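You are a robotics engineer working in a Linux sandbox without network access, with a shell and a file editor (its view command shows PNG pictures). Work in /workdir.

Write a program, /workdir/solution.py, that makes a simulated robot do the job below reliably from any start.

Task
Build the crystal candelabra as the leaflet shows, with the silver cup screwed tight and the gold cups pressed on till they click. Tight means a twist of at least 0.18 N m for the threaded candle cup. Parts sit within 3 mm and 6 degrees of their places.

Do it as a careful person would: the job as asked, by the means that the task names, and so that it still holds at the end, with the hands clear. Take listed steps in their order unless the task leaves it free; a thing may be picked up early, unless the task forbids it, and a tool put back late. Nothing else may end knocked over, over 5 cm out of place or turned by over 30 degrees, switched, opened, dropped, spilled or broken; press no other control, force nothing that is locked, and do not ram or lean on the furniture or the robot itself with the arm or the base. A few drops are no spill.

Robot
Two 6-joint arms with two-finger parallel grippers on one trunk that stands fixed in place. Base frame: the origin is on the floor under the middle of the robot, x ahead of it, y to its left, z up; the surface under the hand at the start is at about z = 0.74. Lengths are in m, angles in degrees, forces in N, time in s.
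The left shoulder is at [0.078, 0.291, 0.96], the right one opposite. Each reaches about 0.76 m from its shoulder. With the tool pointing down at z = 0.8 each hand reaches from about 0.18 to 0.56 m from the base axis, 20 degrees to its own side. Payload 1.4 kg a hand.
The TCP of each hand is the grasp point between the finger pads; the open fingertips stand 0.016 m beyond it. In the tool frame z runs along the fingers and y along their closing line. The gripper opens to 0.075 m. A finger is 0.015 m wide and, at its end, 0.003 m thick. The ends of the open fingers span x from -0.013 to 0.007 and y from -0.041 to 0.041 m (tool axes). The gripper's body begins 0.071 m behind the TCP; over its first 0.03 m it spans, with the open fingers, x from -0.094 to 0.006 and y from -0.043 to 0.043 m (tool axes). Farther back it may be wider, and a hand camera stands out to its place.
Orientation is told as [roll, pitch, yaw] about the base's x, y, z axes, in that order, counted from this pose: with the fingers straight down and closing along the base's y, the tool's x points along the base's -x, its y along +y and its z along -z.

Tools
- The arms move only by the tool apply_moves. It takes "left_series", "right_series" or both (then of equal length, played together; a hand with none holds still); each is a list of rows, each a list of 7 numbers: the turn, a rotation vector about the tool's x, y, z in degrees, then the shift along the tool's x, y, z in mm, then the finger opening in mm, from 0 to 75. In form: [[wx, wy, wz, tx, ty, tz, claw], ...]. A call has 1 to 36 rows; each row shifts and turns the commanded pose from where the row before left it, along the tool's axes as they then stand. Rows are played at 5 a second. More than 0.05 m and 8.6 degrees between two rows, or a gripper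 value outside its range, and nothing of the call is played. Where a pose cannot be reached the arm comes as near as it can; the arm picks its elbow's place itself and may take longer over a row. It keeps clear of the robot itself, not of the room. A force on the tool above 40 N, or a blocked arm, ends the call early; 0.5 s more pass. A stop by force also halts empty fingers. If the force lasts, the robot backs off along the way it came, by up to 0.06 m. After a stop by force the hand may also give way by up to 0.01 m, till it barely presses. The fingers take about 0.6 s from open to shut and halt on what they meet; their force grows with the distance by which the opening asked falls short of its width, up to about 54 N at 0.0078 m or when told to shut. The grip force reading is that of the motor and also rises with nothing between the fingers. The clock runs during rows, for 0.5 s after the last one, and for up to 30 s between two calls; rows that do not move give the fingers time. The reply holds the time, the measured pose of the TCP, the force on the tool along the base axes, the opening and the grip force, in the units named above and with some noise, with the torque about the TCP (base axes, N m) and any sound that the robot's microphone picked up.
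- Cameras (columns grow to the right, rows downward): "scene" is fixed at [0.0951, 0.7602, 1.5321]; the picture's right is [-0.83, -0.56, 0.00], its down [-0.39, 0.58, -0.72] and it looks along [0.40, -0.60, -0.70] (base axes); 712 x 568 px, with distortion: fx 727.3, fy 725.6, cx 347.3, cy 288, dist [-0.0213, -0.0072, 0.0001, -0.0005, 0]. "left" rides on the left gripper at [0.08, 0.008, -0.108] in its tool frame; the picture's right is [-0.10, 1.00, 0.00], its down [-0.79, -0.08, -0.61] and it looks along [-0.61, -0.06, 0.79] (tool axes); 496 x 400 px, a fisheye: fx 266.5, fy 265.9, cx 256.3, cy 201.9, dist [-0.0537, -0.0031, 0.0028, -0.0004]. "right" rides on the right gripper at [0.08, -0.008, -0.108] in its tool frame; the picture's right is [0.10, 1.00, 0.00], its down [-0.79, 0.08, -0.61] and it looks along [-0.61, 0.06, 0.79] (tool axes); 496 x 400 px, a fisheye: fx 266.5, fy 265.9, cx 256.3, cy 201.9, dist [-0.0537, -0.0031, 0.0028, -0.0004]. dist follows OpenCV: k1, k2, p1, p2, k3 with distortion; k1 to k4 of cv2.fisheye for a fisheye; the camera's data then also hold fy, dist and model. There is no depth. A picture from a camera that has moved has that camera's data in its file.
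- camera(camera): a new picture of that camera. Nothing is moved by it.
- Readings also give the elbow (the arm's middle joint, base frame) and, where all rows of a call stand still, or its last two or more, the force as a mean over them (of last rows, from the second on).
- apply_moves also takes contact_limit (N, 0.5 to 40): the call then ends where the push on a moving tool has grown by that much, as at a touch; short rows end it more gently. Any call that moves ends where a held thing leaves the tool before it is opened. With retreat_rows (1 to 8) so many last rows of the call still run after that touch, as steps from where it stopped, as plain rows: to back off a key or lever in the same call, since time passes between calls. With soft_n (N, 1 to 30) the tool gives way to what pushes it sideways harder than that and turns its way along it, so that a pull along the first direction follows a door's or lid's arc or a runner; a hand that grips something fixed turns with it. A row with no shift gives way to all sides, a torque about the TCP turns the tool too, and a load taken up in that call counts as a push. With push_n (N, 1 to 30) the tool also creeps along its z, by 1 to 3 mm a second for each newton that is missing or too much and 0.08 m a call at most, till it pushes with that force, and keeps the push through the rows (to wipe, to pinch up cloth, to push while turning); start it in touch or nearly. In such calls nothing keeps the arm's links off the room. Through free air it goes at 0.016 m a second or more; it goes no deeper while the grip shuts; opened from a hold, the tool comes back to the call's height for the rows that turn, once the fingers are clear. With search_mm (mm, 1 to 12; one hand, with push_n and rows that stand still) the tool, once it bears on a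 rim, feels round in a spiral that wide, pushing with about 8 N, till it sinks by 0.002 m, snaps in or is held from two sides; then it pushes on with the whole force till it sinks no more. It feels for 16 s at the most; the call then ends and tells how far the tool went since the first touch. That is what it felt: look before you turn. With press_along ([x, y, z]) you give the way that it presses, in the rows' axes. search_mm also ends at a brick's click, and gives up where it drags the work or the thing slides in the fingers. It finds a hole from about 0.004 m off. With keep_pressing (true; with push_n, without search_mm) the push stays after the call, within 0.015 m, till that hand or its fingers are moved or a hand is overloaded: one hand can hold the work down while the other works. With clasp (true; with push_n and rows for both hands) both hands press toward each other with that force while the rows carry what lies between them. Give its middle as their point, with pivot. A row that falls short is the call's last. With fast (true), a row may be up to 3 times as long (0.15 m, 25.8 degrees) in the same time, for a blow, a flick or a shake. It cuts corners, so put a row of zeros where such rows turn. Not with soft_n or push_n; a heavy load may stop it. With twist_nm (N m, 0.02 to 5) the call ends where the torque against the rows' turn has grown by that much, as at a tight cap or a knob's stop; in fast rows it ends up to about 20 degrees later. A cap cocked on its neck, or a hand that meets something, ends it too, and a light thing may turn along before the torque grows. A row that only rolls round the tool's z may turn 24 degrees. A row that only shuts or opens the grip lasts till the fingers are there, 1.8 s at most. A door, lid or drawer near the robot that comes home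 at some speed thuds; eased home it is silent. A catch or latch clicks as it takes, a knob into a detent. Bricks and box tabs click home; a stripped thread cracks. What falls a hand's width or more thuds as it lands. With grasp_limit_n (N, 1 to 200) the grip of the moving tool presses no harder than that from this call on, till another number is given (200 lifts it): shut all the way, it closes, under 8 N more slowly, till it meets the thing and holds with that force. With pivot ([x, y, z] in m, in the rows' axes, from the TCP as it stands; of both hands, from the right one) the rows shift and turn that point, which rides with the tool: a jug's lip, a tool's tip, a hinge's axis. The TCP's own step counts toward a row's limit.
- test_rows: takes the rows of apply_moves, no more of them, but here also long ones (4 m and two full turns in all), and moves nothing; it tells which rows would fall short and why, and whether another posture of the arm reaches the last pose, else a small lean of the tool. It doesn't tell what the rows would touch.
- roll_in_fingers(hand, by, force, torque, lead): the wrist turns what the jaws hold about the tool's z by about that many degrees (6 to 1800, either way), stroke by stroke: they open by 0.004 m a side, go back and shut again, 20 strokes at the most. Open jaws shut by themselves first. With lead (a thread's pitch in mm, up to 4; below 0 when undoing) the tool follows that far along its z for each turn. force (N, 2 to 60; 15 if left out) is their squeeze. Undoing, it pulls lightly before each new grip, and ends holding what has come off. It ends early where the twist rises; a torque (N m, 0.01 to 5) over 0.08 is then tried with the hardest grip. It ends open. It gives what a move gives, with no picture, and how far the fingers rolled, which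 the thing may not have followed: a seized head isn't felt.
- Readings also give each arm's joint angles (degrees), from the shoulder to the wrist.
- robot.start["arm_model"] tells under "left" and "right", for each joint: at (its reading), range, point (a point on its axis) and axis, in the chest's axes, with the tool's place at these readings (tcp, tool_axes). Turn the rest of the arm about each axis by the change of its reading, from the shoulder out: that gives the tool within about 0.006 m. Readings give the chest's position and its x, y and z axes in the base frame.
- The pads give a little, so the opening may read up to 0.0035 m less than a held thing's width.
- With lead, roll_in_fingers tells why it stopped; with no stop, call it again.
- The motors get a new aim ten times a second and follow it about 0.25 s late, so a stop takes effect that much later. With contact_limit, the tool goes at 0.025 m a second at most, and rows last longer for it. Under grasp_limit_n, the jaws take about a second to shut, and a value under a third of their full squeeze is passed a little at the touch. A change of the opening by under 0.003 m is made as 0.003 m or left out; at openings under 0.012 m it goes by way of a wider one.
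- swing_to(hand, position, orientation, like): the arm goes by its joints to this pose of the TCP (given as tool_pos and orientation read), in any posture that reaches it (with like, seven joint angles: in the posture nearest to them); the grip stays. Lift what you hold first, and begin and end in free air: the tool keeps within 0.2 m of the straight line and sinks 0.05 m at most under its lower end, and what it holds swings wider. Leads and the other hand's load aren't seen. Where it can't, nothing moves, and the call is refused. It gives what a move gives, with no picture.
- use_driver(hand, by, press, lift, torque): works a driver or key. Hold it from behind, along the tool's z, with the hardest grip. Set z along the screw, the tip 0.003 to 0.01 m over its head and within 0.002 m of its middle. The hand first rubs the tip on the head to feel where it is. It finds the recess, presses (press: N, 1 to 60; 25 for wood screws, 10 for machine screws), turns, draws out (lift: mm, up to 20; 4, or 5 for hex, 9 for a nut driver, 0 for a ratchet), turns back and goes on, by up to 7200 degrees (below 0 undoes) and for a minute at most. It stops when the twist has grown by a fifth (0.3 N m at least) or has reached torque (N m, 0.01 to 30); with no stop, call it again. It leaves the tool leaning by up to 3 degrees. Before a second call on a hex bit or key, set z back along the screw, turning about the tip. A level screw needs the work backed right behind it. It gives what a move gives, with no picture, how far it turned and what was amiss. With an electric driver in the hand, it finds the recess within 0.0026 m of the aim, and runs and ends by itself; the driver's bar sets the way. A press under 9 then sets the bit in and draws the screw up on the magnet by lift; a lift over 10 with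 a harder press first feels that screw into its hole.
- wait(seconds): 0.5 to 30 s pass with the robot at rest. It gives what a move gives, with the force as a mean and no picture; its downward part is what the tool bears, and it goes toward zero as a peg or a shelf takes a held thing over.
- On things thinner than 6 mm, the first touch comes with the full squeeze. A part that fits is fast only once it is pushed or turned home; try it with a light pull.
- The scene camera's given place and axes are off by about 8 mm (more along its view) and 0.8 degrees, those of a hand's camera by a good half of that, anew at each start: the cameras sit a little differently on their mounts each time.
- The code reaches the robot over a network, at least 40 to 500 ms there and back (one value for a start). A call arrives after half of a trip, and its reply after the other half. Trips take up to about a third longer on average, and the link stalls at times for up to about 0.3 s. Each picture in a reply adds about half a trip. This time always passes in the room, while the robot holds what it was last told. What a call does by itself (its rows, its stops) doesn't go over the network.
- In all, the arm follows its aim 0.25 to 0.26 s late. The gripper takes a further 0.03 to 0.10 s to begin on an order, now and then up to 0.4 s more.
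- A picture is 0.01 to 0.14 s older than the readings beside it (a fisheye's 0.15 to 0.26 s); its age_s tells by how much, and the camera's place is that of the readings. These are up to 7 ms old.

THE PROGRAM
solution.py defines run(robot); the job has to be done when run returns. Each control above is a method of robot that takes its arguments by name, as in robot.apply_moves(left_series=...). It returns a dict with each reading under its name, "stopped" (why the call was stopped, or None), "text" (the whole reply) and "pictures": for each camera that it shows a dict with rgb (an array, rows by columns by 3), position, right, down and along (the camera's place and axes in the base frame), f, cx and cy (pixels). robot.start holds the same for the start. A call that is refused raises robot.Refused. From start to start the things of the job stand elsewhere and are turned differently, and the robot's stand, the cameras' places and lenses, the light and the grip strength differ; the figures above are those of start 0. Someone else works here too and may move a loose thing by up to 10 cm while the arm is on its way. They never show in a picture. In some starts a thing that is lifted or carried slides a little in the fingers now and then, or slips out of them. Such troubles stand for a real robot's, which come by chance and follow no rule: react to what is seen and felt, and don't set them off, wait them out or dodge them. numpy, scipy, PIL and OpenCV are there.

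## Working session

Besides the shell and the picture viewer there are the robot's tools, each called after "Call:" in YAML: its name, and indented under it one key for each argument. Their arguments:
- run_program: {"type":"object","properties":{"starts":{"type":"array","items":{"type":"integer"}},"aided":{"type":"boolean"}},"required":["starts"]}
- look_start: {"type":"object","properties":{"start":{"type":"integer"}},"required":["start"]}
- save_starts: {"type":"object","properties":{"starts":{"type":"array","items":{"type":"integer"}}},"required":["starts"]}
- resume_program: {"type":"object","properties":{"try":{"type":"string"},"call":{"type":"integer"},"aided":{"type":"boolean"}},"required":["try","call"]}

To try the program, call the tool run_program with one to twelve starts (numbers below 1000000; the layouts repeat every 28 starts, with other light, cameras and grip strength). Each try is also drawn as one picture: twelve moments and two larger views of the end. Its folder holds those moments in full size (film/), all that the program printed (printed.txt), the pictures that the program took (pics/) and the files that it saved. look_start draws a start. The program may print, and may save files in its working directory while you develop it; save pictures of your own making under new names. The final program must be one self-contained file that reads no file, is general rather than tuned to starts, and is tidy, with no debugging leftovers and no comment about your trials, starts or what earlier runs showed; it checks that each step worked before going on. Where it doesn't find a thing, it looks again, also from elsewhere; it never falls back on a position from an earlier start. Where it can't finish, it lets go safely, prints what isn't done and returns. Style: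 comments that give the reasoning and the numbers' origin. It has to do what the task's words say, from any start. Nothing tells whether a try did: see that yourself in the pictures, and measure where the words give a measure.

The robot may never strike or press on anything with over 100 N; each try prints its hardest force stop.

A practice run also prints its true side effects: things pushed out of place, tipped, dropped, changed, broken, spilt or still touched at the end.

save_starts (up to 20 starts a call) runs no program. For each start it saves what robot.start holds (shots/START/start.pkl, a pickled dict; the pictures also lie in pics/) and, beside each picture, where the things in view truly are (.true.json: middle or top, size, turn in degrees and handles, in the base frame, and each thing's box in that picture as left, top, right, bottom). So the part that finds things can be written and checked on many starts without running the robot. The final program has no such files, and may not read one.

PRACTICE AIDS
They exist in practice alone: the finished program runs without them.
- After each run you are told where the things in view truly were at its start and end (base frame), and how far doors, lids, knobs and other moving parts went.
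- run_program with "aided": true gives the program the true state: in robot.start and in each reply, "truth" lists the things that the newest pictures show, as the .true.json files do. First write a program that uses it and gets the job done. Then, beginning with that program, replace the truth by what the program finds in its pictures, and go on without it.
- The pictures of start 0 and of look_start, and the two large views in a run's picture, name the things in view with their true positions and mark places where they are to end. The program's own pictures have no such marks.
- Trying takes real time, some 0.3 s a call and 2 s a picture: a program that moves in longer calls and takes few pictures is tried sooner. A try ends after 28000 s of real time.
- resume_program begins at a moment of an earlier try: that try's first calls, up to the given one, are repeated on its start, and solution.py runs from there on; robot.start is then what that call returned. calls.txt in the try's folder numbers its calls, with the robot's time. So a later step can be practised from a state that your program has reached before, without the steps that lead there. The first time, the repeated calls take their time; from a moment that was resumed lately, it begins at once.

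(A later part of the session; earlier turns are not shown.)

```bash
cd /workdir && cat src/00_head.py src/10_kin.py src/20_cam.py src/30_shapes.py
```

```text
import functools
import math

import cv2
import numpy as np
from scipy import ndimage
from scipy.sparse.csgraph import dijkstra
from scipy.spatial import ConvexHull, cKDTree
from scipy.spatial.distance import cdist
from scipy.spatial.transform import Rotation

# ======================================================================================
# Small helpers. Lengths are metres and angles radians unless a name says otherwise.
# ======================================================================================

MM = 0.001
DEG = math.pi / 180
TABLE = 0.74
UP = np.array([0.0, 0.0, 1.0])
HANDS = ("left", "right")
SIDE = {"left": 1.0, "right": -1.0}
OTHER = {"left": "right", "right": "left"}


class Trouble(Exception):
    """A step did not work out; the caller may look again and retry."""


def norm(v):
    return np.linalg.norm(v, axis=-1)


def unit(v):
    return v / np.maximum(norm(v), 1e-12)[..., None]


def wrap(angle, period=2 * math.pi):
    return (angle + period / 2) % period - period / 2


def flat(angle):
    """The level unit vector with this heading."""
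    return np.stack([np.cos(angle), np.sin(angle), np.zeros_like(angle)], -1)


def about(axis, angle):
    """Rotation matrices about the coordinate axis 0, 1 or 2."""
    c, s = np.cos(angle), np.sin(angle)
    i, j = (axis + 1) % 3, (axis + 2) % 3
    R = np.zeros(np.shape(angle) + (3, 3))
    R[..., axis, axis] = 1
    R[..., i, i], R[..., i, j], R[..., j, i], R[..., j, j] = c, -s, s, c
    return R


def turn(rotvec):
    return Rotation.from_rotvec(rotvec).as_matrix()


def rotvec(R):
    return Rotation.from_matrix(R).as_rotvec()


def skew(v):
    return np.cross(np.eye(3), v[..., None, :])


def swing(a, b):
    """The smallest rotation that takes the unit vector a to b."""
    axis = np.cross(a, b)
    return turn(unit(axis) * math.atan2(norm(axis), a @ b))


def angle_between(a, b):
    return np.arctan2(norm(np.cross(a, b)), (a * b).sum(-1))


def attitude(heading, lean, bank=0.0):
    """Tool axes: fingers leaning from straight down toward a heading, banked about them."""
    return about(2, heading) @ about(1, math.pi - np.asarray(lean)) @ about(2, bank)


def apply(R, v):
    return (R @ np.asarray(v, float)[..., None])[..., 0]


class Pose:
    """One rigid placement or a stack of them: axes R (as columns) and origin p."""

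    def __init__(self, R, p):
        self.R, self.p = np.asarray(R, float), np.asarray(p, float)

    def __matmul__(self, other):
        if isinstance(other, Pose):
            return Pose(self.R @ other.R, self.p + apply(self.R, other.p))
        return self.p + (np.asarray(other) @ self.R.T if self.R.ndim == 2 else apply(self.R, other))

    def __getitem__(self, index):
        count = np.broadcast_shapes(self.R.shape[:-2], self.p.shape[:-1])
        return Pose(np.broadcast_to(self.R, count + (3, 3))[index], np.broadcast_to(self.p, count + (3,))[index])

    def inv(self):
        back = self.R.swapaxes(-1, -2)
        return Pose(back, -apply(back, self.p))

    def local(self, points):
        return (points - self.p) @ self.R if self.R.ndim == 2 else apply(self.R.swapaxes(-1, -2), points - self.p)

    def shifted(self, shift):
        return Pose(self.R, self.p + shift)

    def turned(self, R, pivot):
        return Pose(R @ self.R, pivot + apply(R, self.p - pivot))

    def minus(self, other):
        """The turn and the shift (base axes) that lead from the other pose to this one."""
        return np.r_[rotvec(self.R @ other.R.T), self.p - other.p]

    def plus(self, move):
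        return Pose(turn(move[..., :3]) @ self.R, self.p + move[..., 3:])

    @property
    def axis(self):
        return self.R[..., 2]


# ======================================================================================
# The arms. The link lengths are those of robot.start["arm_model"], turned back to the
# posture with the upper arm upright and the forearm and fingers pointing ahead; the six
# angles here count from that posture, with the same signs for both arms.
# ======================================================================================

LINKS = np.array([[0, 0, 0], [0.02, 0, 0], [0, 0, 0.264], [0.245, 0, 0.06], [0.074, 0, 0], [0, 0, 0]])
JOINT_AXES = (2, 1, 1, 1, 2, 0)
TOOL_AXES = np.array([[0.0, 0, 1], [0, 1, 0], [-1, 0, 0]])
WRIST = np.array([-0.044, 0, -0.1663])  # where the last two joint axes cross, in the tool frame
LOWEST = np.array([-148, -88, -88, -88, -88, -118]) * DEG
HIGHEST = np.array([148, 118, 85, 88, 88, 118]) * DEG
# How stiffly the joints follow their command (N m per rad), from their lag under a known weight.
STIFFNESS = np.array([400, 400, 450, 14, 12, 10])
NO_LOAD = np.zeros(6)
# Rough mass (kg) and its middle for the links from the upper arm on. They only shape the sag,
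# whose size the calibration finds.
LINK_MASSES = ((1.5, (0, 0, 0.13)), (1.0, (0.125, 0, 0.05)), (0.45, (0.055, 0, 0.04)),
               (0.4, (0.035, 0, 0)), (0.65, (0.065, 0, 0)))


def stated_base(hand):
    """The arm's first axis, at the height of its shoulder."""
    return Pose(np.eye(3), [0.06, 0.3 * SIDE[hand], 0.96])


def link_frames(base, q):
    """Origins (..., 6, 3) and axes (..., 6, 3, 3) of the links at joint angles q (..., 6)."""
    R, p = base.R, base.p + np.zeros(q.shape[:-1] + (3,))
    origins, axes = [], []
    for k in range(6):
        p = p + R @ LINKS[k]
        R = R @ about(JOINT_AXES[k], q[..., k])
        origins.append(p)
        axes.append(R)
    return np.stack(origins, -2), np.stack(axes, -3)


def forward(base, q):
    origins, axes = link_frames(base, q)
    R = axes[..., 5, :, :] @ TOOL_AXES
    return Pose(R, origins[..., 5, :] - R @ WRIST)


def inverse(base, tool):
    """Joint angles (elbow up) for one or many tool poses; NaN where out of reach."""
    w = base.local(tool.p + tool.R @ WRIST)
    yaw = np.arctan2(w[..., 1], w[..., 0])
    L = about(2, -yaw) @ base.R.T @ tool.R @ TOOL_AXES.T
    pitch = np.arctan2(-L[..., 2, 0], L[..., 0, 0])
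    x = np.hypot(w[..., 0], w[..., 1]) - LINKS[1, 0] - LINKS[4, 0] * np.cos(pitch)
    z = w[..., 2] + LINKS[4, 0] * np.sin(pitch)
    upper, fore, far = LINKS[2, 2], norm(LINKS[3]), np.hypot(x, z)
    with np.errstate(invalid="ignore"):
        lift = np.arctan2(x, z) - np.arccos((upper**2 + far**2 - fore**2) / (2 * upper * far))
        elbow = math.pi - np.arccos((upper**2 + fore**2 - far**2) / (2 * upper * fore))
    elbow = elbow - math.atan2(LINKS[3, 0], LINKS[3, 2])
    return np.stack([yaw, lift, elbow, pitch - lift - elbow, np.arcsin(np.clip(L[..., 1, 0], -1, 1)),
                     np.arctan2(-L[..., 1, 2], L[..., 1, 1])], -1)


def joint_axes(axes):
    return np.stack([axes[..., k, :, JOINT_AXES[k]] for k in range(6)], -2)


def gravity_torque(base, q):
    origins, axes = link_frames(base, q)
    along, torque = joint_axes(axes), np.zeros(q.shape)
    for k, (mass, middle) in enumerate(LINK_MASSES, 1):
        lever = (origins[..., k, :] + axes[..., k, :, :] @ middle)[..., None, :] - origins[..., :k + 1, :]
        torque[..., :k + 1] += (along[..., :k + 1, :] * np.cross(lever, -9.81 * mass * UP)).sum(-1)
    return torque


def load_torque(base, q, load):
    """The joint torques from a load: a force on the hand (base axes) and where it acts (tool frame)."""
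    origins, axes = link_frames(base, q)
    lever = (forward(base, q) @ load[3:])[..., None, :] - origins
    return (joint_axes(axes) * np.cross(lever, load[:3])).sum(-1)


def camera_mount(hand):
    """The camera's stated place in the tool frame (axes: right, down, along)."""
    s = SIDE[hand]
    along, right = unit(np.array([-0.609, -0.0597 * s, 0.791])), np.array([-0.0975 * s, 0.9952, 0])
    down = unit(np.cross(along, right))
    return Pose(np.stack([np.cross(down, along), down, along], 1), [0.08, 0.008 * s, -0.108])


class ArmModel:
    """Where an arm truly is for its readings.

    The joints read with an offset and give under the arm's weight, the camera sits off its mount
    and the arm off its stand. `errors` holds 6 offsets, 6 sags (rad per N m), the mount's turn
    and shift, and the stand's turn and shift.
    """

    # Usual values and scatter of these errors, from fits to a few hundred pictures.
    USUAL = np.r_[np.zeros(6), np.array([0, 0.035, 0.04, 0.3, 0.8, 0]) * DEG, np.zeros(12)]
    SCATTER = np.r_[np.array([0.5, 0.5, 0.5, 2, 2, 3]) * DEG, np.array([1e-3, 0.01, 0.01, 0.05, 0.2, 1e-3]) * DEG,
                    [0.3 * DEG] * 3, 6 * MM, 2.5 * MM, 6 * MM, [0.3 * DEG] * 3, [5 * MM] * 3]

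    def __init__(self, hand):
        self.hand, self.stated = hand, stated_base(hand)
        self.set(self.USUAL.copy())

    def set(self, errors):
        mount = camera_mount(self.hand)
        self.errors = errors
        self.mount = Pose(turn(errors[12:15]) @ mount.R, mount.p + errors[15:18])
        self.base = Pose(turn(errors[18:21]), self.stated.p + errors[21:24])

    def torque(self, q, load):
        return gravity_torque(self.base, q) + load_torque(self.base, q, load)

    def true_joints(self, read, torque):
        return read + self.errors[:6] + self.errors[6:12] * torque

    def read_joints(self, true, load):
        read = true - self.errors[:6]
        return read - self.errors[6:12] * self.torque(read, load)

    def camera(self, read, torque):
        return forward(self.base, self.true_joints(read, torque)) @ self.mount

    def camera_slopes(self, read, torque):
        """How the camera turns and shifts (6 rows, base axes) with each of the errors."""
        origins, axes = link_frames(self.base, self.true_joints(read, torque))
        along, tool, eye = joint_axes(axes), axes[5] @ TOOL_AXES, self.camera(read, torque).p
        joints = np.c_[along, np.cross(along, eye - origins)].T
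        zero, one = np.zeros((3, 3)), np.eye(3)
        return np.c_[joints, joints * torque, np.r_[tool, zero], np.r_[zero, tool],
                     np.r_[one, -skew(eye - self.base.p)], np.r_[zero, one]]

    def slack(self, q):
        """How far the true angles q are from the nearest joint stop; negative when out of reach."""
        read = q - self.errors[:6]
        return np.nan_to_num(np.minimum(read - LOWEST, HIGHEST - read).min(-1), nan=-1.0)


# ======================================================================================
# Pictures, and the calibration of both arms from them
# ======================================================================================

class Picture:
    """One picture of a hand camera with the camera's true place."""

    def __init__(self, data, model, gap, others=(), load=NO_LOAD):
        self.model, self.hand, self.others = model, model.hand, list(others)
        self.rgb = np.asarray(data["rgb"], np.uint8)
        self.focal = np.array([data["f"], data["fy"]])
        self.middle = np.array([data["cx"], data["cy"]])
        self.bend = np.r_[np.asarray(data["dist"], float)[::-1], 1.0]
        axes = np.array([data["right"], data["down"], data["along"]]).T
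        told = Pose(turn(rotvec(axes)), data["position"])
        self.read = inverse(model.stated, told @ camera_mount(self.hand).inv())
        self.torque = model.torque(self.read, load)
        self.place()
        self.free = self.off_gripper(gap)

    def edges(self):
        return EdgeMap(self.rgb)

    def off_gripper(self, gap):
        """The pixels that show neither the hand's own gripper nor the black rim of the fisheye."""
        lit = cv2.blur(self.rgb.max(2), (3, 3)) > 14
        rows, columns = np.indices(lit.shape)
        centre = np.hypot(columns - self.middle[0], rows - self.middle[1]) < 0.9 * self.focal[0]
        free = cv2.erode((lit | centre).astype(np.uint8), np.ones((9, 9), np.uint8), borderValue=0)
        for body in gripper(self.hand, self.tool, gap)[:3]:
            for solid in body.shape.solids:
                outline = cv2.convexHull((self.project(body.pose @ solid.creases[0]) * 4).astype(np.int32))
                cv2.fillConvexPoly(free, outline, 0, shift=2)
                cv2.polylines(free, [outline], True, 0, 6, shift=2)
        return free

    def place(self, nudge=np.zeros(6)):
        """Place the camera by the arm's model, nudged by a small turn and shift."""
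        camera = self.model.camera(self.read, self.torque)
        self.camera = Pose(turn(nudge[:3]) @ camera.R, camera.p + nudge[3:])
        self.tool = self.camera @ self.model.mount.inv()

    def pixels(self, local):
        """Pixels of points given in the camera's own axes (OpenCV's fisheye model)."""
        off = np.hypot(local[..., 0], local[..., 1])
        theta = np.arctan2(off, local[..., 2])
        reach = theta * np.polyval(self.bend, np.minimum(theta, 1.4) ** 2) / np.maximum(off, 1e-9)
        return self.middle + self.focal * local[..., :2] * reach[..., None]

    def project(self, points):
        return self.pixels(self.camera.local(points))

    def local_rays(self, pixels):
        xy = (pixels - self.middle) / self.focal
        theta = reach = np.maximum(norm(xy), 1e-9)
        for _ in range(8):
            theta = reach / np.polyval(self.bend, theta**2)
        return np.concatenate([xy * (np.sin(theta) / reach)[..., None], np.cos(theta)[..., None]], -1)

    def rays(self, pixels):
        return self.local_rays(pixels) @ self.camera.R.T

    def on_level(self, pixels, z):
        rays = self.rays(pixels)
        return self.camera.p + rays * ((z - self.camera.p[2]) / np.minimum(rays[..., 2], -1e-3))[..., None]



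# ======================================================================================
# Shapes. One description serves to keep clear of a thing (signed distance, surface dots)
# and to find it in a picture (the edges that it shows from a given eye).
# ======================================================================================

def spaced(length, step):
    """Evenly spread shares of a length, about a step apart."""
    count = max(1, int(math.ceil(length / step)))
    return (np.arange(count) + 0.5) / count


class Lathe:
    """A turned solid: its section as (radius, height) corners in mm, anticlockwise."""

    CELL, BORDER = 0.2 * MM, 12 * MM

    def __init__(self, section, at=(0, 0, 0)):
        self.at, self.corners = np.array(at) * MM, np.array(section, float) * MM
        self.sides = np.roll(self.corners, -1, 0) - self.corners
        self.normals = unit(self.sides[:, ::-1] * [1, -1])
        self.outer = 2 * self.corners[:, 0] + self.sides[:, 0] > 0  # the axis itself is no surface
        self.low = np.array([0, self.corners[:, 1].min() - self.BORDER])
        self.high = self.corners.max(0) + self.BORDER
        self.table = None
        self.creases = self.rings()

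    def around(self, rz, angle):
        return flat(angle) * rz[..., :1] + UP * rz[..., 1:]

    def rings(self):
        """Points on the corner circles: place, tangent, the two faces' normals, length."""
        counts = np.where(self.corners[:, 0] > 0, np.clip(self.corners[:, 0] * 3200, 20, 90), 0).astype(int)
        k = np.repeat(np.arange(len(counts)), counts)
        angle = np.concatenate([spaced(n, 1) for n in counts if n]) * 2 * math.pi
        return (self.at + self.around(self.corners[k], angle), flat(angle + math.pi / 2),
                self.around(self.normals[k - 1], angle), self.around(self.normals[k], angle),
                2 * math.pi * self.corners[k, 0] / counts[k])

    def flanks(self, eye):
        """Points on the straight lines along which the cones turn away from the eye."""
        eye = eye - self.at
        with np.errstate(divide="ignore", invalid="ignore"):
            cos = (((self.corners - [0, eye[2]]) * self.normals).sum(1) / (self.normals[:, 0] * norm(eye[:2])))
        sides = np.nonzero(self.outer & (np.abs(cos) < 1))[0]
        shares = [spaced(norm(self.sides[k]), 2 * MM) for k in sides] * 2
        counts = np.array([len(s) for s in shares], int)
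        k = np.repeat(np.r_[sides, sides], counts)
        angle = math.atan2(eye[1], eye[0]) + np.arccos(cos[k]) * np.repeat([1] * len(sides) + [-1] * len(sides), counts)
        rz = self.corners[k] + self.sides[k] * np.concatenate(shares + [[]])[:, None]
        return (self.at + self.around(rz, angle), self.around(unit(self.sides[k]), angle),
                self.around(self.normals[k], angle), norm(self.sides[k]) / np.repeat(counts, counts))

    def distance(self, points):
        if self.table is None:
            rz = np.stack(np.meshgrid(*[np.arange(a, b + self.CELL, self.CELL) for a, b in zip(self.low, self.high)],
                                      indexing="ij"), -1)
            gap, inside = np.full(rz.shape[:2], 1.0), np.zeros(rz.shape[:2], bool)
            for corner, side in zip(self.corners[self.outer], self.sides[self.outer]):
                off = rz - corner
                gap = np.minimum(gap, norm(off - np.clip(off @ side / (side @ side), 0, 1)[..., None] * side))
                if side[1]:
                    share = (off[..., 1] + 1e-8) / side[1]
                    inside ^= (share >= 0) & (share < 1) & (off[..., 0] < share * side[0])
            self.table = np.where(inside, -gap, gap)
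        points = points - self.at
        r, z = np.hypot(points[..., 0], points[..., 1]), points[..., 2]
        near_r, near_z = np.minimum(r, self.high[0]), np.clip(z, self.low[1], self.high[1])
        gap = self.table[(near_r / self.CELL + 0.5).astype(int), ((near_z - self.low[1]) / self.CELL + 0.5).astype(int)]
        return gap + 0.7 * np.hypot(r - near_r, z - near_z)

    def dots(self, step):
        rz = np.concatenate([corner + side * (spaced(norm(side), step)[:, None] - 0.5 / math.ceil(norm(side) / step))
                             for corner, side in zip(self.corners[self.outer], self.sides[self.outer])]
                            + [self.corners[~self.outer]])
        return self.at + np.concatenate([self.around(p, 2 * math.pi * spaced(p[0] * 8, step)) for p in rz])


class Convex:
    """The hull of some corners (mm)."""

    def __init__(self, corners):
        self.corners = np.array(corners, float) * MM
        hull = ConvexHull(self.corners)
        self.faces, self.planes = hull.simplices, np.unique(hull.equations.round(6), axis=0)
        rows = []
        for i, neighbours in enumerate(hull.neighbors):
            for corner, k in enumerate(neighbours):
                one, two = hull.equations[[i, k], :3]
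                if i < k and one @ two < 0.9999:
                    a, b = self.corners[np.delete(self.faces[i], corner)]
                    shares = spaced(norm(b - a), 2.5 * MM)
                    rows += [(a + (b - a) * s, unit(b - a), one, two, norm(b - a) / len(shares)) for s in shares]
        self.creases = [np.array(column) for column in zip(*rows)]

    @staticmethod
    def box(x, y, z):
        return Convex([(a, b, c) for a in x for b in y for c in z])

    def flanks(self, eye):
        return np.zeros((0, 3)), np.zeros((0, 3)), np.zeros((0, 3)), np.zeros(0)

    def distance(self, points):
        return (points @ self.planes[:, :3].T + self.planes[:, 3]).max(-1)

    def dots(self, step):
        dots = [self.corners]
        for a, b, c in self.corners[self.faces]:
            u, v = np.meshgrid(*[np.linspace(0, 1, int(norm(side) / step * 2) + 2) for side in (b - a, c - a)])
            dots.append(a + u[u + v <= 1, None] * (b - a) + v[u + v <= 1, None] * (c - a))
        return np.concatenate(dots)


def thin_out(points, step):
    return points[np.sort(np.unique(np.round(points / step).astype(int), axis=0, return_index=True)[1])]


class Shape:
    """A union of solids."""

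    def __init__(self, name, solids, step=3.0):
        self.name, self.solids = name, solids
        dots = np.concatenate([solid.dots(step * MM) for solid in solids])
        self.hull = dots[ConvexHull(dots).vertices]
        self.dots = thin_out(np.r_[self.hull, dots], 0.8 * step * MM)
        self.middle = (dots.min(0) + dots.max(0)) / 2
        self.radius = norm(dots - self.middle).max()
        self.creases = [np.concatenate(column) for column in zip(*[solid.creases for solid in solids])]

    def distance(self, points):
        return np.minimum.reduce([solid.distance(points) for solid in self.solids])

    def edges(self, eye):
        """Outlines and sharp creases that face the eye: points, tangents, outward normals, weights."""
        points, tangents, one, two, length = self.creases
        front = ((eye - points) * one).sum(1) > 0, ((eye - points) * two).sum(1) > 0
        outline = front[0] != front[1]
        keep = outline | (front[0] & front[1] & ((one * two).sum(1) < 0.75))
        found = [(points[keep], tangents[keep], unit(one + two)[keep], (length * np.where(outline, 1, 0.6))[keep])]
        return [np.concatenate(column) for column in zip(*found, *[solid.flanks(eye) for solid in self.solids])]


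class Body:
    """A shape at a pose."""

    def __init__(self, shape, pose):
        self.shape, self.pose = shape, pose

    @property
    def middle(self):
        return self.pose @ self.shape.middle

    def dots(self):
        return self.pose @ self.shape.dots

    def distance(self, points):
        return self.shape.distance(self.pose.local(points))


def hidden(points, eye, bodies):
    """Which points a body or the table hides from the eye (by marching along each line of sight)."""
    way, far = unit(eye - points), norm(eye - points)
    blocked = points[:, 2] < TABLE - 2 * MM
    for body in bodies:
        along = ((body.middle - points) * way).sum(1)
        half = np.sqrt(np.maximum(body.shape.radius**2 - norm(body.middle - points) ** 2 + along**2, 0))
        gone, end = np.maximum(along - half, 0), np.minimum(along + half, far - 15 * MM)
        live = np.nonzero(~blocked & (gone < end))[0]
        start, heading = body.pose.local(points), way @ body.pose.R
        while len(live):
            gap = body.shape.distance(start[live] + heading[live] * gone[live, None])
            blocked[live[gap < 0]] = True
            gone[live] += np.maximum(gap, 1 * MM + 0.02 * gone[live])
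            live = live[(gap >= 0) & (gone[live] < end[live])]
    return blocked
```

```bash
cd /workdir && cat src/32_parts.py src/40_fit.py src/45_calib.py
```

```text
# The kit's parts, each upright as in the leaflet with its lowest point at the origin. The sections
# (mm) are fitted to close-up pictures of the parts, good to about 0.3 mm.

def bead(radius, height, bore):
    """A ball with flat ends and a bore."""
    rise = np.linspace(-1, 1, 9) * math.asin(height / 2 / radius)
    return [(bore, 0), *zip(radius * np.cos(rise), height / 2 + radius * np.sin(rise)), (bore, height)]


FOOT = Shape("foot", [Lathe([(0, 0), (65, 0), (65, 8), (60, 11), (20, 17), (13, 22), (13, 24), (0, 24)]),
                      Lathe([(0, 20), (3.5, 20), (3.5, 157), (3, 158), (3, 170), (0, 170)])], 4)
LARGE_BALL = Shape("large ball", [Lathe(bead(20.5, 34, 4.5))])
SMALL_BALL = Shape("small ball", [Lathe(bead(17.5, 30, 4.5))])
RING = Shape("spacer ring", [Lathe([(4.5, 0), (9, 0), (12, 2), (13.3, 5), (13.3, 9), (12, 12), (9, 14), (4.5, 14)])])
DISH = Shape("drip dish", [Lathe([(5.2, 0), (24, 0), (26.8, 4), (26.8, 12), (23.5, 12), (23, 3), (5.2, 3)])])
DROP = Shape("drop", [Lathe([(0, 0), (4.2, 9), (4.2, 42), (7, 42), (8, 45), (8, 53), (6, 56), (4, 56), (2.5, 59), (0, 59)])], 2)
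GOLD_CUP = Shape("gold cup", [Lathe([(4, 0), (7.5, 0), (7.5, 10), (14, 13), (14, 34), (12.5, 34), (11, 15), (0, 15), (0, 12), (4, 12)])])
SILVER_CUP = Shape("silver cup", [Lathe([(3, 0), (7.5, 0), (7.5, 17), (14, 20), (14, 41), (12.5, 41), (11, 22), (0, 22), (0, 14), (3, 14)])])
CANDLE = Shape("candle", [Lathe([(0, 0), (10.3, 0), (10.3, 85), (9, 90), (2, 92), (3, 97), (0, 106)])])
POST = [(0, 0), (13, 0), (13, 10), (6.5, 15), (6.5, 20), (13, 25), (13, 27), (3.7, 27), (3.7, 39), (2.2, 41.4), (0, 42)]
POSTS = np.array([(120, 0, 0), (-120, 0, 0)])
EYES = np.array([(60, 0, 0), (-60, 0, 0), (0, 60, 0), (0, -60, 0)])
CROSS_ARM = Shape("cross arm", [
    Lathe([(5, 0), (14, 0), (14, 12), (5, 12)]), *[Lathe(POST, at) for at in POSTS],
    *[Lathe([(6, 0), (10.5, 0), (10.5, 10), (6, 10)], at) for at in EYES],
    *[Convex.box((s * a, s * b), (-5.5, 5.5), (0, 10)) for s in (1, -1) for a, b in ((11, 53), (67, 110))],
    *[Convex.box((-5.5, 5.5), (s * 11, s * 53), (0, 10)) for s in (1, -1)]])

# Weight (N) and the height of its middle (mm), from the arm's lag with the part in hand.
WEIGHTS = {FOOT: (13.5, 9), LARGE_BALL: (0.8, 17), SMALL_BALL: (0.5, 15), RING: (0.4, 7), DISH: (0.3, 4), DROP: (0.2, 42),
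           GOLD_CUP: (0.5, 16), SILVER_CUP: (0.5, 20), CANDLE: (0.25, 42), CROSS_ARM: (4.0, 8)}

# The gripper in the tool frame (mm), carved from pictures that each hand took of the other. A finger
# is given with its pad at y = 0, as rows of height, back edge, front edge and thickness.
FINGER_ROWS = (((16, -2, 7, 3), (0, -17.5, 7.3, 6.5)), ((0, -17.5, 7.3, 6.5), (-40, -64, 8, 23), (-55, -90, 8, 29)),
               ((-55, -90, 8, 29), (-70, -90, 8, 29)))
FINGERS = [Shape("finger", [Convex([(x, s * y, z) for z, back, front, thick in rows for x in (back, front)
                                    for y in (0, thick)]) for rows in FINGER_ROWS], 5) for s in (1, -1)]
PALM = Shape("palm", [Convex.box((-95, 7), (-44, 44), (-88, -69)), Convex.box((-95, -35), (-44, 44), (-69, -56)),
                      Lathe([(0, -205), (31, -205), (31, -84), (0, -84)], (-44, 0, 0))], 8)
CAMERA = {hand: Shape("camera", [Convex.box((74, 101), np.array([-13, 13]) + 8 * side, (-134, -107)),
                                 Convex.box((-15, 76), np.array([-5, 5]) + 8 * side, (-126, -114))], 6)
          for hand, side in SIDE.items()}


def gripper(hand, tool, gap):
    """The bodies of a hand at a tool pose, fingers first."""
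    fingers = [Body(shape, tool.shifted(tool.R[..., 1] * s * gap / 2)) for shape, s in zip(FINGERS, (1, -1))]
    return fingers + [Body(PALM, tool), Body(CAMERA[hand], tool)]


# Generous hulls of the upper arm, the forearm and the wrist, each in its link's axes (mm), and the stand.
LINK_SHAPES = {1: Shape("upper arm", [Convex.box((-40, 40), (-48, 48), (-40, 304))], 15),
               2: Shape("forearm", [Convex([(x + a, y, z + b) for x, z in ((0, 0), (50, 60), (245, 60))
                                            for a in (-36, 36) for b in (-36, 36) for y in (-40, 40)])], 12),
               3: Shape("wrist", [Convex.box((-30, 108), (-36, 36), (-34, 82))], 10)}
STAND = Shape("stand", [Lathe([(0, -220), (65, -220), (65, 45), (0, 45)])], 20)


# ======================================================================================
# Fitting shapes to the edges in pictures
# ======================================================================================

def sample(image, pixels, mode=cv2.INTER_LINEAR):
    """The image's values at any array of pixels; zero outside."""
    spots = np.ascontiguousarray(pixels, np.float32).reshape(-1, 2)
    padded = np.zeros((-(-len(spots) // 1024) * 1024 + 1024, 2), np.float32)
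    padded[:len(spots)] = spots
    values = cv2.remap(image, padded.reshape(-1, 1024, 2), None, mode)
    return values.reshape((-1,) + image.shape[2:])[:len(spots)].reshape(pixels.shape[:-1] + image.shape[2:])


class EdgeMap:
    """A picture's colour gradients, and from them how strongly an edge of each direction shows."""

    # Brightness and two colour differences. Those count more, since shadows leave them alone.
    CHANNELS = np.array([[0.33, 0.34, 0.33], [0.8, -0.8, 0], [0.4, 0.4, -0.8]], np.float32)

    def __init__(self, rgb):
        image = cv2.GaussianBlur(rgb.astype(np.float32) @ self.CHANNELS.T, (0, 0), 0.6)
        self.dx, self.dy = (cv2.Scharr(image, cv2.CV_32F, *d) / 32 for d in ((1, 0), (0, 1)))
        xx, yy, xy = ((a * b).sum(2) for a, b in ((self.dx, self.dx), (self.dy, self.dy), (self.dx, self.dy)))
        self.grain = math.sqrt(np.percentile((xx + yy)[100:300, 100:400], 30)) + 0.2
        usual = cv2.GaussianBlur(xx + yy, (0, 0), 1.5) + (2.5 * self.grain) ** 2
        # Doubled-angle form: against a curve's doubled normal it gives about 1 on an edge along the
        # curve, -1 on one across it, and nothing on average in clutter.
        field = np.stack([xx - yy, 2 * xy], -1) / usual[..., None]
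        self.fields = {0: field / np.maximum(norm(field), 1)[..., None]}

    def agreement(self, pixels, normals, blur=0):
        if blur not in self.fields:
            self.fields[blur] = cv2.GaussianBlur(self.fields[0], (0, 0), blur) * math.hypot(1, blur)
        field, x, y = sample(self.fields[blur], pixels), normals[..., 0], normals[..., 1]
        return field[..., 0] * (x * x - y * y) + field[..., 1] * 2 * x * y

    def peaks(self, pixels, normals, reach):
        """Edges met along each normal: their offsets (pixels) and their strengths (0 to 1, 0 for none)."""
        steps = np.arange(-reach - 0.5, reach + 0.6, 0.5)
        spots = pixels[:, None] + normals[:, None] * steps[:, None]
        dx, dy = sample(self.dx, spots, cv2.INTER_CUBIC), sample(self.dy, spots, cv2.INTER_CUBIC)
        x, y = normals[:, 0, None, None], normals[:, 1, None, None]
        across, along = norm(dx * x + dy * y), norm(dy * x - dx * y)
        before, here, after = across[:, :-2], across[:, 1:-1], across[:, 2:]
        offset = steps[1:-1] + 0.25 * (after - before) / np.maximum(2 * here - before - after, 1e-6)
        clear = np.maximum(here**2 - 3 * along[:, 1:-1] ** 2, 0)
        strength = clear / (here**2 + (3 * self.grain) ** 2) * np.sqrt(here / (across.max(1)[:, None] + 1e-6))
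        peak = (here > before) & (here >= after)
        return np.where(peak, offset, 0), strength * peak


def freedom(shift, tilt=0.0, spin=0.0, axes=np.eye(3)):
    """How far a pose may be off (one sigma), as columns of turn and shift, in the given axes."""
    sizes = np.r_[tilt, tilt, spin, np.broadcast_to(shift, 3)]
    return (np.kron(np.eye(2), axes) * sizes)[:, sizes > 0]


class Guess:
    """Bodies that move as one, their freedom about a pivot, and how far from it their edges count."""

    def __init__(self, bodies, free, pivot=None, within=np.inf):
        self.bodies, self.free, self.within = bodies, free, within
        self.pivot = bodies[0].middle if pivot is None else pivot
        self.start, self.state = [body.pose for body in bodies], np.zeros(free.shape[1])
        self.score = self.seen = 0.0

    def set(self, state):
        self.state, move = state, self.free @ state
        for body, pose in zip(self.bodies, self.start):
            body.pose = pose.turned(turn(move[:3]), self.pivot).shifted(move[3:])

    @property
    def centre(self):
        return self.pivot + self.free[3:] @ self.state

    def edges(self, picture, others):
        edges = visible_edges(self.bodies, picture, others)
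        return [column[norm(edges[0] - self.centre) < self.within] for column in edges]


def visible_edges(bodies, picture, others):
    """Edge points of the bodies that the picture shows: places, tangents and weights (pixels of edge)."""
    eye, found = picture.camera.p, []
    for body in bodies:
        points, tangents, normals, weights = body.shape.edges(body.pose.local(eye))
        found.append((body.pose @ points, tangents @ body.pose.R.T, normals @ body.pose.R.T, weights))
    points, tangents, normals, weights = [np.concatenate(column) for column in zip(*found)]
    keep = np.nonzero(sample(picture.free, picture.project(points), cv2.INTER_NEAREST))[0]
    keep = keep[~hidden(points[keep] + 0.4 * MM * normals[keep], eye, list(bodies) + others + picture.others)]
    points, tangents = points[keep], tangents[keep]
    shown = norm(np.cross(tangents, unit(points - eye))) * picture.focal[0] / norm(points - eye)
    return points, tangents, weights[keep] * shown


def edge_normals(picture, points, tangents):
    pixels = picture.project(points)
    return pixels, unit(picture.project(points + 1e-4 * tangents) - pixels)[..., ::-1] * [1, -1]


def search(guess, pictures, others, states, blur):
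    """Move the guess to the best of these states (turned by a few degrees at most); returns its merit."""
    moves = (states - guess.state) @ guess.free.T
    R, total, centre = turn(moves[:, :3]), np.zeros(len(states)), guess.centre
    for picture in pictures:
        points, tangents, weights = guess.edges(picture, others)
        every = len(points) // 90 + 1
        points = centre + moves[:, None, 3:] + (points[::every] - centre) @ R.transpose(0, 2, 1)
        pixels, normals = edge_normals(picture, points, tangents[::every] @ R.transpose(0, 2, 1))
        total += picture.edges.agreement(pixels, normals, blur) @ weights[::every] * every
    total -= 2 * (states**2).sum(1)
    guess.set(states[np.argmax(total)])
    return total.max()


def fit(guesses, pictures, others=(), reach=4.0, play=1.0):
    """Draw the guesses onto the pictures' edges, from up to `reach` pixels away.

    Each camera may be off a little too, alike for all guesses, so their places relative to each
    other come out better than their own. Sets each guess's score (0 to 1) and pixels of edge seen.
    """
    ends = np.cumsum([0] + [len(g.state) for g in guesses] + [6] * len(pictures))
    blocks = [slice(a, b) for a, b in zip(ends, ends[1:])]
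    loose, nudges = np.r_[[0.1 * DEG] * 3, [0.3 * MM] * 3] * play, np.zeros((len(pictures), 6))
    tolerances = np.r_[np.geomspace(reach / 2, 0.6, 5), 0.6]
    for round_, tolerance in enumerate(tolerances):
        if round_ % 3 == 0:
            rest = [list(others) + [b for h in guesses if h is not g for b in h.bodies] for g in guesses]
            edges = [[g.edges(p, r) for p in pictures] for g, r in zip(guesses, rest)]
            frames = [g.bodies[0].pose.inv() for g in guesses]
        now = np.concatenate([g.state for g in guesses] + [nudges.ravel()])
        H, b = np.eye(len(now)), -now
        for guess, block, frame, views in zip(guesses, blocks, frames, edges):
            moved, guess.score, guess.seen = guess.bodies[0].pose @ frame, 0.0, 1e-6
            for picture, own, nudge, (points, tangents, weights) in zip(pictures, blocks[len(guesses):], nudges * loose, views):
                if not len(points):
                    continue
                eye = picture.camera.p
                points, tangents = moved @ points, tangents @ moved.R.T
                shown = points + nudge[3:] + np.cross(nudge[:3], points - eye)
                pixels, normals = edge_normals(picture, shown, tangents)
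                offsets, strengths = picture.edges.peaks(pixels, normals, max(2.0, round(2.5 * tolerance)))
                pull = strengths * np.exp(-0.5 * (offsets / tolerance) ** 2)
                miss, sure = (pull * offsets).sum(1) / (pull.sum(1) + 1e-9), pull.max(1)
                slope = ((picture.project(shown[:, None] + 1e-5 * np.eye(3)) - pixels[:, None]) * normals[:, None]).sum(2) / 1e-5
                J = np.zeros((len(points), len(now)))
                J[:, block] = np.c_[np.cross(points - guess.centre, slope), slope] @ guess.free
                J[:, own] = np.c_[np.cross(points - eye, slope), slope] * loose
                # An edge's errors hang together over some 8 pixels of its length.
                weighted = J.T * (weights * sure / 8 / tolerance**2)
                H, b = H + weighted @ J, b + weighted @ miss
                guess.score, guess.seen = guess.score + weights @ sure, guess.seen + weights.sum()
            guess.score /= guess.seen
        spread = np.linalg.inv(H)
        now = now + 1.3 * spread @ b
        for guess, block in zip(guesses, blocks):
            guess.set(now[block])
            guess.spread = guess.free @ spread[block, block] @ guess.free.T
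        nudges = now[ends[len(guesses)]:].reshape(-1, 6)
    return nudges * loose

def find_features(picture):
    """SIFT points off the gripper, as rays in the camera's axes and unit descriptors."""
    grey = cv2.cvtColor(picture.rgb, cv2.COLOR_RGB2GRAY)
    mask = cv2.erode(picture.free.astype(np.uint8), np.ones((9, 9), np.uint8))
    points, looks = cv2.SIFT_create(contrastThreshold=0.02).detectAndCompute(grey, mask)
    if len(points) < 2:
        return np.zeros((0, 3)), np.zeros((0, 128), np.float32)
    # Large blobs shift with the viewpoint. OpenCV's SIFT reads a quarter pixel too far.
    small = np.array([p.size < 6 for p in points])
    rays = picture.local_rays(np.array([p.pt for p in points]) - 0.25)
    return rays[small], np.sqrt(looks / looks.sum(1, keepdims=True))[small]


def match_features(a, b):
    """Index pairs that choose each other clearly and agree on one relative camera pose."""
    (rays_a, looks_a), (rays_b, looks_b) = a, b
    none = np.zeros((0, 2), int)
    if min(len(rays_a), len(rays_b)) < 15:
        return none
    alike = looks_a @ looks_b.T
    best = alike.argmax(1)
    second, first = (1 - np.partition(alike, -2, axis=1)[:, -2:]).T
    i = np.nonzero((alike.argmax(0)[best] == np.arange(len(best))) & (first < 0.64 * second))[0]
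    if len(i) < 15:
        return none
    u, v = rays_a[i], rays_b[best[i]]
    _, good = cv2.findEssentialMat(u[:, :2] / u[:, 2:], v[:, :2] / v[:, 2:], np.eye(3), cv2.RANSAC, 0.999, 0.004)
    return none if good is None or good.sum() < 15 else np.c_[i, best[i]][good[:, 0] > 0]


class Calibration:
    """Bundle adjustment of the arms' errors on whatever points the pictures share."""

    # What the model leaves unexplained in a single picture (play in the joints).
    PLAY = np.r_[[0.07 * DEG] * 3, [0.15 * MM] * 3]

    def __init__(self, models):
        self.models, self.pictures, self.features, self.matches = models, [], [], []

    def add(self, picture):
        features = find_features(picture)
        self.matches += [(len(self.features), k, match_features(features, known))
                         for k, known in enumerate(self.features)]
        self.pictures.append(picture)
        self.features.append(features)

    def tracks(self):
        """Chains of matched points, one per picture at most, as (picture, track, ray) arrays."""
        chain = {}
        for i, k, pairs in sorted(self.matches, key=lambda m: -len(m[2])):
            for a, b in pairs.tolist():
                one, two = chain.setdefault((i, a), {i: a}), chain.setdefault((k, b), {k: b})
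                if one is not two and not one.keys() & two.keys():
                    one.update(two)
                    chain.update({seen: one for seen in two.items()})
        chains = [c for c in {id(c): c for c in chain.values()}.values() if len(c) >= 3]
        seen = [(i, n, self.features[i][0][a]) for n, c in enumerate(chains) for i, a in c.items()]
        if len(chains) < 100:
            raise Trouble("the pictures share too few points to calibrate the arms")
        return [np.array(column) for column in zip(*seen)]

    def solve(self, rough=20.0):
        """Fit the errors; `rough` is how many pixels the present model may be off."""
        shot, track, local = self.tracks()
        count, points, each = len(self.pictures), track.max() + 1, len(ArmModel.USUAL)
        focal = self.pictures[0].focal[0]
        nudges, weight, far = np.zeros((count, 6)), np.ones(len(shot)), np.ones(len(shot))
        prior = np.r_[ArmModel.SCATTER, ArmModel.SCATTER, np.tile(self.PLAY, count)] ** -2.0

        def total(index, size, values):
            out = np.zeros((size,) + values.shape[1:])
            np.add.at(out, index, values)
            return out

        # The tolerance shrinks step by step, so that wrong matches drop out as the model improves.
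        for tolerance in np.r_[np.geomspace(rough, 0.7, 14), [0.7] * 4]:
            eye = np.array([p.camera.p for p in self.pictures])[shot]
            ray = np.einsum("nij,nj->ni", np.array([p.camera.R for p in self.pictures])[shot], local)
            for _ in range(2):
                across = (np.eye(3) - ray[:, :, None] * ray[:, None]) * (weight / far**2)[:, None, None]
                place = np.linalg.solve(total(track, points, across) + 1e-9 * np.eye(3),
                                        total(track, points, across @ eye[..., None]))[..., 0]
                far = np.maximum(norm(place[track] - eye), 0.1)
            to = unit(place[track] - eye)
            miss = (to - ray) * focal
            weight = (1 + (norm(miss) / tolerance) ** 2) ** -2.0 * (far > 0.1) + 1e-6
            by_point = (np.eye(3) - to[:, :, None] * to[:, None]) * (focal / far)[:, None, None]
            J = np.concatenate([skew(ray) * focal, -by_point, by_point], 2)
            weighted = J.transpose(0, 2, 1) * (weight * 2 / tolerance**2)[:, None, None]
            H, g = weighted @ J, (weighted @ miss[..., None])[..., 0]
            # Eliminate the points (Schur complement), which leaves six unknowns a picture.
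            cross = np.zeros((count, 6, points, 3))
            cross[shot, :, track] = H[:, :6, 6:]
            inner = np.linalg.inv(total(track, points, H[:, 6:, 6:]) + 0.01 * np.eye(3))
            through = (cross.reshape(-1, points, 3).transpose(1, 0, 2) @ inner).transpose(1, 0, 2).reshape(6 * count, -1)
            S = -through @ cross.reshape(6 * count, -1).T
            b = total(shot, count, g[:, :6]).ravel() - through @ total(track, points, g[:, 6:]).ravel()
            T = np.c_[np.zeros((6 * count, 2 * each)), np.eye(6 * count)]
            for i, (picture, own) in enumerate(zip(self.pictures, total(shot, count, H[:, :6, :6]))):
                rows, first = slice(6 * i, 6 * i + 6), each * HANDS.index(picture.hand)
                S[rows, rows] += own
                T[rows, first:first + each] = picture.model.camera_slopes(picture.read, picture.torque)
            now = np.concatenate([self.models[h].errors - ArmModel.USUAL for h in HANDS] + [nudges.ravel()])
            step = -np.linalg.solve(T.T @ S @ T + np.diag(prior), T.T @ b + prior * now)
            for k, hand in enumerate(HANDS):
                self.models[hand].set(self.models[hand].errors + step[each * k:each * (k + 1)])
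            nudges += step[2 * each:].reshape(-1, 6)
            for picture, nudge in zip(self.pictures, nudges):
                picture.place(nudge)
        self.nudges = nudges
        self.support = np.bincount(shot, norm(miss) < 1, count)
        self.points = place[np.bincount(track, norm(miss) < 0.7, points) >= 4]
        return float(np.median(norm(miss)))
```

```bash
cd /workdir && cat src/50_motion.py src/55_grips.py
```

```text
# ======================================================================================
# Keeping clear of things, and moving an arm
# ======================================================================================

class Obstacles:
    """Surface dots to keep clear of, sorted into cells so that most can be ruled out at once."""

    def __init__(self, dots):
        dots = np.concatenate([[(0, 0, -1.0)], *dots])
        cells, index, self.counts = np.unique(np.floor(dots / (16 * MM)) @ [1, 1e3, 1e6],
                                              return_inverse=True, return_counts=True)
        self.dots, self.firsts = dots[np.argsort(index)], np.cumsum(self.counts) - self.counts
        low, high = np.minimum.reduceat(self.dots, self.firsts), np.maximum.reduceat(self.dots, self.firsts)
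        self.centres, self.radii = (low + high) / 2, norm(high - low) / 2

    def gap(self, body, within):
        """The body's distance from the dots at each of its poses, told only up to `within`."""
        poses = body.pose[...]
        gaps = np.full(len(poses.p), within)
        pose, cell = np.nonzero(cdist(poses @ body.shape.middle, self.centres) < self.radii + body.shape.radius + within)
        rough = body.shape.distance(poses[pose].local(self.centres[cell]))
        np.minimum.at(gaps, pose, rough + self.radii[cell])
        near = (rough - self.radii[cell] < gaps[pose]) & (gaps[pose] > 0)
        pose, cell = pose[near], cell[near]
        counts = self.counts[cell]
        dot = np.repeat(self.firsts[cell] - np.cumsum(counts) + counts, counts) + np.arange(counts.sum())
        pose = np.repeat(pose, counts)
        np.minimum.at(gaps, pose, body.shape.distance(poses[pose].local(self.dots[dot])))
        return gaps


def height(body):
    """How far the body's lowest point is above the table."""
    return body.pose.p[..., 2] + (body.pose.R[..., 2, :] @ body.shape.hull.T).min(-1) - TABLE


def joint_line(a, b, step):
    """Postures from a (left out) to b, so that no part of the arm moves much more than a step between two."""
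    count = max(1, math.ceil(norm((b - a) * JOINT_LEVERS) / step))
    return a + (b - a) * (np.arange(1, count + 1) / count)[:, None]


JOINT_LEVERS = np.array([0.5, 0.5, 0.45, 0.25, 0.2, 0.14])  # about how far the hand is from each axis


class Arm:
    """One arm in true coordinates, with the part that it holds."""

    def __init__(self, rig, hand):
        self.rig, self.hand, self.model = rig, hand, ArmModel(hand)
        self.aim, self.claw = self.read, 75 * MM
        self.held = self.grip = self.way = None  # the part, its pose in the tool frame, and the kind of grip
        self.load = NO_LOAD  # what the command makes up for

    @property
    def other(self):
        return self.rig.arms[OTHER[self.hand]]

    def reading(self, name):
        return np.asarray(self.rig.reading[f"{self.hand}_{name}"], float)

    @property
    def read(self):
        roll, pitch, yaw = self.reading("orientation") * DEG
        return Pose(about(2, yaw) @ about(1, pitch) @ about(0, roll) @ np.diag([-1.0, 1, -1]), self.reading("tool_pos"))

    @property
    def q(self):
        read = inverse(self.model.stated, self.read)
        return self.model.true_joints(read, self.model.torque(read, self.load))

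    @property
    def tool(self):
        return forward(self.model.base, self.q)

    @property
    def gap(self):
        return float(self.reading("finger_gap"))

    def joints(self, tool):
        return inverse(self.model.base, tool)

    def bodies(self, q=None, gap=None):
        """Fingers, palm, camera and links, now or at the given postures."""
        q = self.q if q is None else q
        origins, axes = link_frames(self.model.base, q)
        links = [Body(shape, Pose(axes[..., k, :, :], origins[..., k, :])) for k, shape in LINK_SHAPES.items()]
        return gripper(self.hand, forward(self.model.base, q), self.gap if gap is None else gap) + links

    def clearance(self, q, obstacles, gap=None, cargo=None, within=0.03, table=True):
        """For each posture, how far the arm and its cargo (a body in the tool frame) are from table and obstacles."""
        bodies = self.bodies(q, gap)
        if cargo:
            bodies.append(Body(cargo.shape, forward(self.model.base, q) @ cargo.pose))
        # The trunk and the stands are behind x = 0.14; only the hand could swing into them.
        clear = np.minimum.reduce([height(body) for body in bodies if table] + [np.full(len(q), within)]
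                                  + [body.middle[:, 0] - 0.14 - 0.6 * body.shape.radius for body in bodies[:4]])
        for body in bodies:
            live = np.nonzero(clear > 0)[0]
            clear[live] = np.minimum(clear[live], obstacles.gap(Body(body.shape, body.pose[live]), within))
        return clear

    @property
    def cargo(self):
        return self.held and Body(self.held.shape, self.grip)

    def route(self, goal, obstacles, margin=18 * MM):
        """A free way to a posture: straight if it can be, else over a roadmap whose legs are checked on demand."""
        ends = np.array([self.q, goal])
        room = 0.8 * self.clearance(ends, obstacles, cargo=self.cargo)

        def free(q):
            # Near an end that is itself close to something, the margin is only built up gradually.
            need = (room + 0.1 * cdist(q * JOINT_LEVERS, ends * JOINT_LEVERS)).min(1)
            return self.clearance(q, obstacles, cargo=self.cargo, within=margin) >= np.minimum(need, margin)

        nodes, random = ends, np.random.default_rng(0)
        blocked, known = set(), set()
        for spread in (0, 0.15, 0.3, 0.6):
            if spread:
                more = ends[0] + (ends[1] - ends[0]) * random.uniform(-0.1, 1.1, (150, 1)).clip(0, 1)
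                more += random.normal(0, spread, more.shape) - np.array([0, 1, 0, 0, 0, 0]) * spread
                more = more[self.model.slack(more) > 3 * DEG]
                nodes = np.r_[nodes, more[free(more)][:50]]
            cost = cdist(nodes * JOINT_LEVERS, nodes * JOINT_LEVERS) + 0.05
            for _ in range(80):
                for i, k in blocked:
                    cost[i, k] = cost[k, i] = 0
                before, path = dijkstra(cost, indices=1, return_predecessors=True)[1], [0]
                if before[0] < 0:
                    break
                while path[-1] != 1:
                    path.append(before[path[-1]])
                for leg in zip(path, path[1:]):
                    if leg not in known and not free(joint_line(nodes[leg[0]], nodes[leg[1]], 12 * MM)).all():
                        blocked.add(leg)
                        break
                    known.add(leg)
                else:
                    return nodes[path]
        raise Trouble(f"no free way for the {self.hand} arm")

    def rows(self, aims):
        """Rows that take the commanded pose through these poses."""
        rows = []
        for aim in aims:
            move = np.r_[rotvec(self.aim.R.T @ aim.R) / DEG, self.aim.local(aim.p) / MM]
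            rows.append([*move.tolist(), float(np.clip(self.claw / MM, 0, 75))])
            self.aim = aim
        return rows

    def play(self, aims, **options):
        """Command these poses in turn; returns why the move was stopped, if it was."""
        for first in range(0, len(aims), 36):
            stopped = self.rig.call("apply_moves", **{f"{self.hand}_series": self.rows(aims[first:first + 36])}, **options)
            if stopped:
                self.aim = self.command(self.q, self.load)
                return stopped
        return None

    def command(self, q, load):
        """What to ask of the soft joints so that they come to rest at q under this load."""
        lead = load_torque(self.model.base, q, load) / STIFFNESS
        return forward(self.model.stated, self.model.read_joints(q, load) - lead)

    @property
    def lag(self):
        """How far the tool trails its command for other reasons than its load: friction, or a touch."""
        return self.aim.minus(self.command(self.q, self.load))

    def follow(self, nodes):
        """Travel through these postures, at some two thirds of what a row may do."""
        # The commanded pose is only known by adding up rows; on average it has no lag.
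        self.aim = self.aim.plus(-0.3 * self.lag)
        legs = [joint_line(a, b, 2 * MM) for a, b in zip(nodes, nodes[1:])]
        corners = np.cumsum([len(leg) for leg in legs]) - 1
        dense, aims, last = self.command(np.concatenate(legs), self.load), [], self.aim
        for k in range(corners[-1] + 1):
            move = dense[k].minus(last)
            if k in corners or norm(move[:3]) > 7 * DEG or norm(move[3:]) > 35 * MM:
                aims.append(last := dense[k])
        if stopped := self.play(aims + [last]):
            raise Trouble(f"the {self.hand} arm was {stopped}")

    def glide(self, goal, step=10 * MM, load=None, **options):
        """Move the tool straight to a pose, keeping its present lag; a new load is taken up first."""
        start, lag, load = self.tool, self.lag, self.load if load is None else load
        move, aims = goal.minus(start), []
        ramp = int(norm(load[:3] - self.load[:3]) / 3)
        for k in range(ramp):
            force = self.load[:3] + (load[:3] - self.load[:3]) * (k + 1) / (ramp + 1)
            aims.append(self.command(self.q, np.r_[force, load[3:]]).plus(lag))
        count = max(1, math.ceil(norm(move[3:]) / step), math.ceil(norm(move[:3]) / (5 * DEG)))
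        q = self.joints(start.plus(move * (np.arange(1, count + 1) / count)[:, None]))
        if self.model.slack(q).min() < -1 * DEG:
            raise Trouble(f"out of reach of the {self.hand} arm")
        line, self.load = self.command(q, load).plus(lag), load
        return self.play(aims + [line[k] for k in [*range(count), count - 1]], **options)

    def settle(self, goal, within=1 * MM, tries=3):
        """Work off what friction has left of a move."""
        for _ in range(tries):
            if norm(goal.p - self.tool.p) < within:
                break
            self.glide(goal)

    def weight(self, share=1.0):
        """The load of the part in the fingers."""
        weight, middle = WEIGHTS[self.held.shape]
        return np.r_[-UP * weight * share, self.grip @ (UP * middle * MM)]

    def set_claw(self, opening, **options):
        self.claw = opening
        return self.play([self.aim], **options)


# ======================================================================================
# Choosing grips
# ======================================================================================

SPINS = Pose(about(2, np.arange(36) * 10 * DEG), np.zeros((36, 3)))
# Spots on the pad (x, z in the tool frame, mm) that may bear on a part, and what each costs: the
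# nearer to the fingertips, the less pad there is round it.
PAD_SPOTS = (((-2, 1), 0.0), ((0, 6), 0.15), ((1, 10), 0.5), ((2, 12), 1.0), ((4, 9), 0.7))
# Where each part can be gripped: place (mm), width there (mm), heading of the fingers' plane.
HOLDS = {
    FOOT: [((0, 0, 140), 7, 0)], LARGE_BALL: [((0, 0, 17), 41, 0)], SMALL_BALL: [((0, 0, 15), 35, 0)],
    RING: [((0, 0, 7), 27.5, 0)], DISH: [((0, 0, 9), 53.6, 0)], CANDLE: [((0, 0, 66), 20, 0)],
    DROP: [((0, 0, 50), 16, 0), ((0, 0, 22), 8.4, 0)],
    GOLD_CUP: [((0, 0, 24), 29, 0), ((0, 0, 5), 15, 0)], SILVER_CUP: [((0, 0, 31), 29, 0), ((0, 0, 9), 15, 0)],
    CROSS_ARM: [((0, -31, 6), 11, 90), ((0, -31, 6), 11, -90), ((-31, 0, 6), 11, 0), ((-31, 0, 6), 11, 180)]}


class Grip:
    """A way to hold a part: the tool's pose in the part's frame.

    The pitch is 0 with the fingers pointing down the part's axis, and grows as they lean forward.
    """

    def __init__(self, shape, hold, pitch, spot, cost):
        place, width, heading = HOLDS[shape][hold]
        self.shape, self.hold, self.pitch, self.cost, self.width = shape, hold, pitch, cost, width * MM
        self.spot = np.array([spot[0], 0, spot[1]]) * MM
        R = attitude(heading * DEG, pitch)
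        self.tool = Pose(R, np.array(place) * MM - R @ self.spot)

    def fits(self):
        """Whether the fingers close on the intended place and the part stays off the palm."""
        dots = self.shape.dots
        bodies = gripper("left", self.tool, self.width + 2 * MM)
        return (min(b.distance(dots).min() for b in bodies[:2]) > 0
                and min(b.distance(dots).min() for b in bodies[2:]) > 4 * MM)


@functools.cache
def grips_of(shape):
    return [Grip(shape, hold, pitch * DEG, spot, cost) for hold in range(len(HOLDS[shape]))
            for pitch in range(-180, 180, 6) for spot, cost in PAD_SPOTS]


def spins_of(shape):
    return SPINS[::18] if shape is CROSS_ARM else SPINS


def strain(arm, q):
    """A cost for postures near a joint's stop or with the elbow nearly straight; inf when out of reach."""
    slack = np.minimum(arm.model.slack(q), np.nan_to_num(q[..., 2] + 70 * DEG))
    return np.where(slack > 2 * DEG, np.maximum(1 - slack / (14 * DEG), 0) ** 2 * 1.5, np.inf)


def crowding(clear, least=1.5 * MM):
    """A cost for passing close to things."""
    return np.where(clear > least, np.maximum(1 - clear / (9 * MM), 0) ** 2 * 2, np.inf)
```

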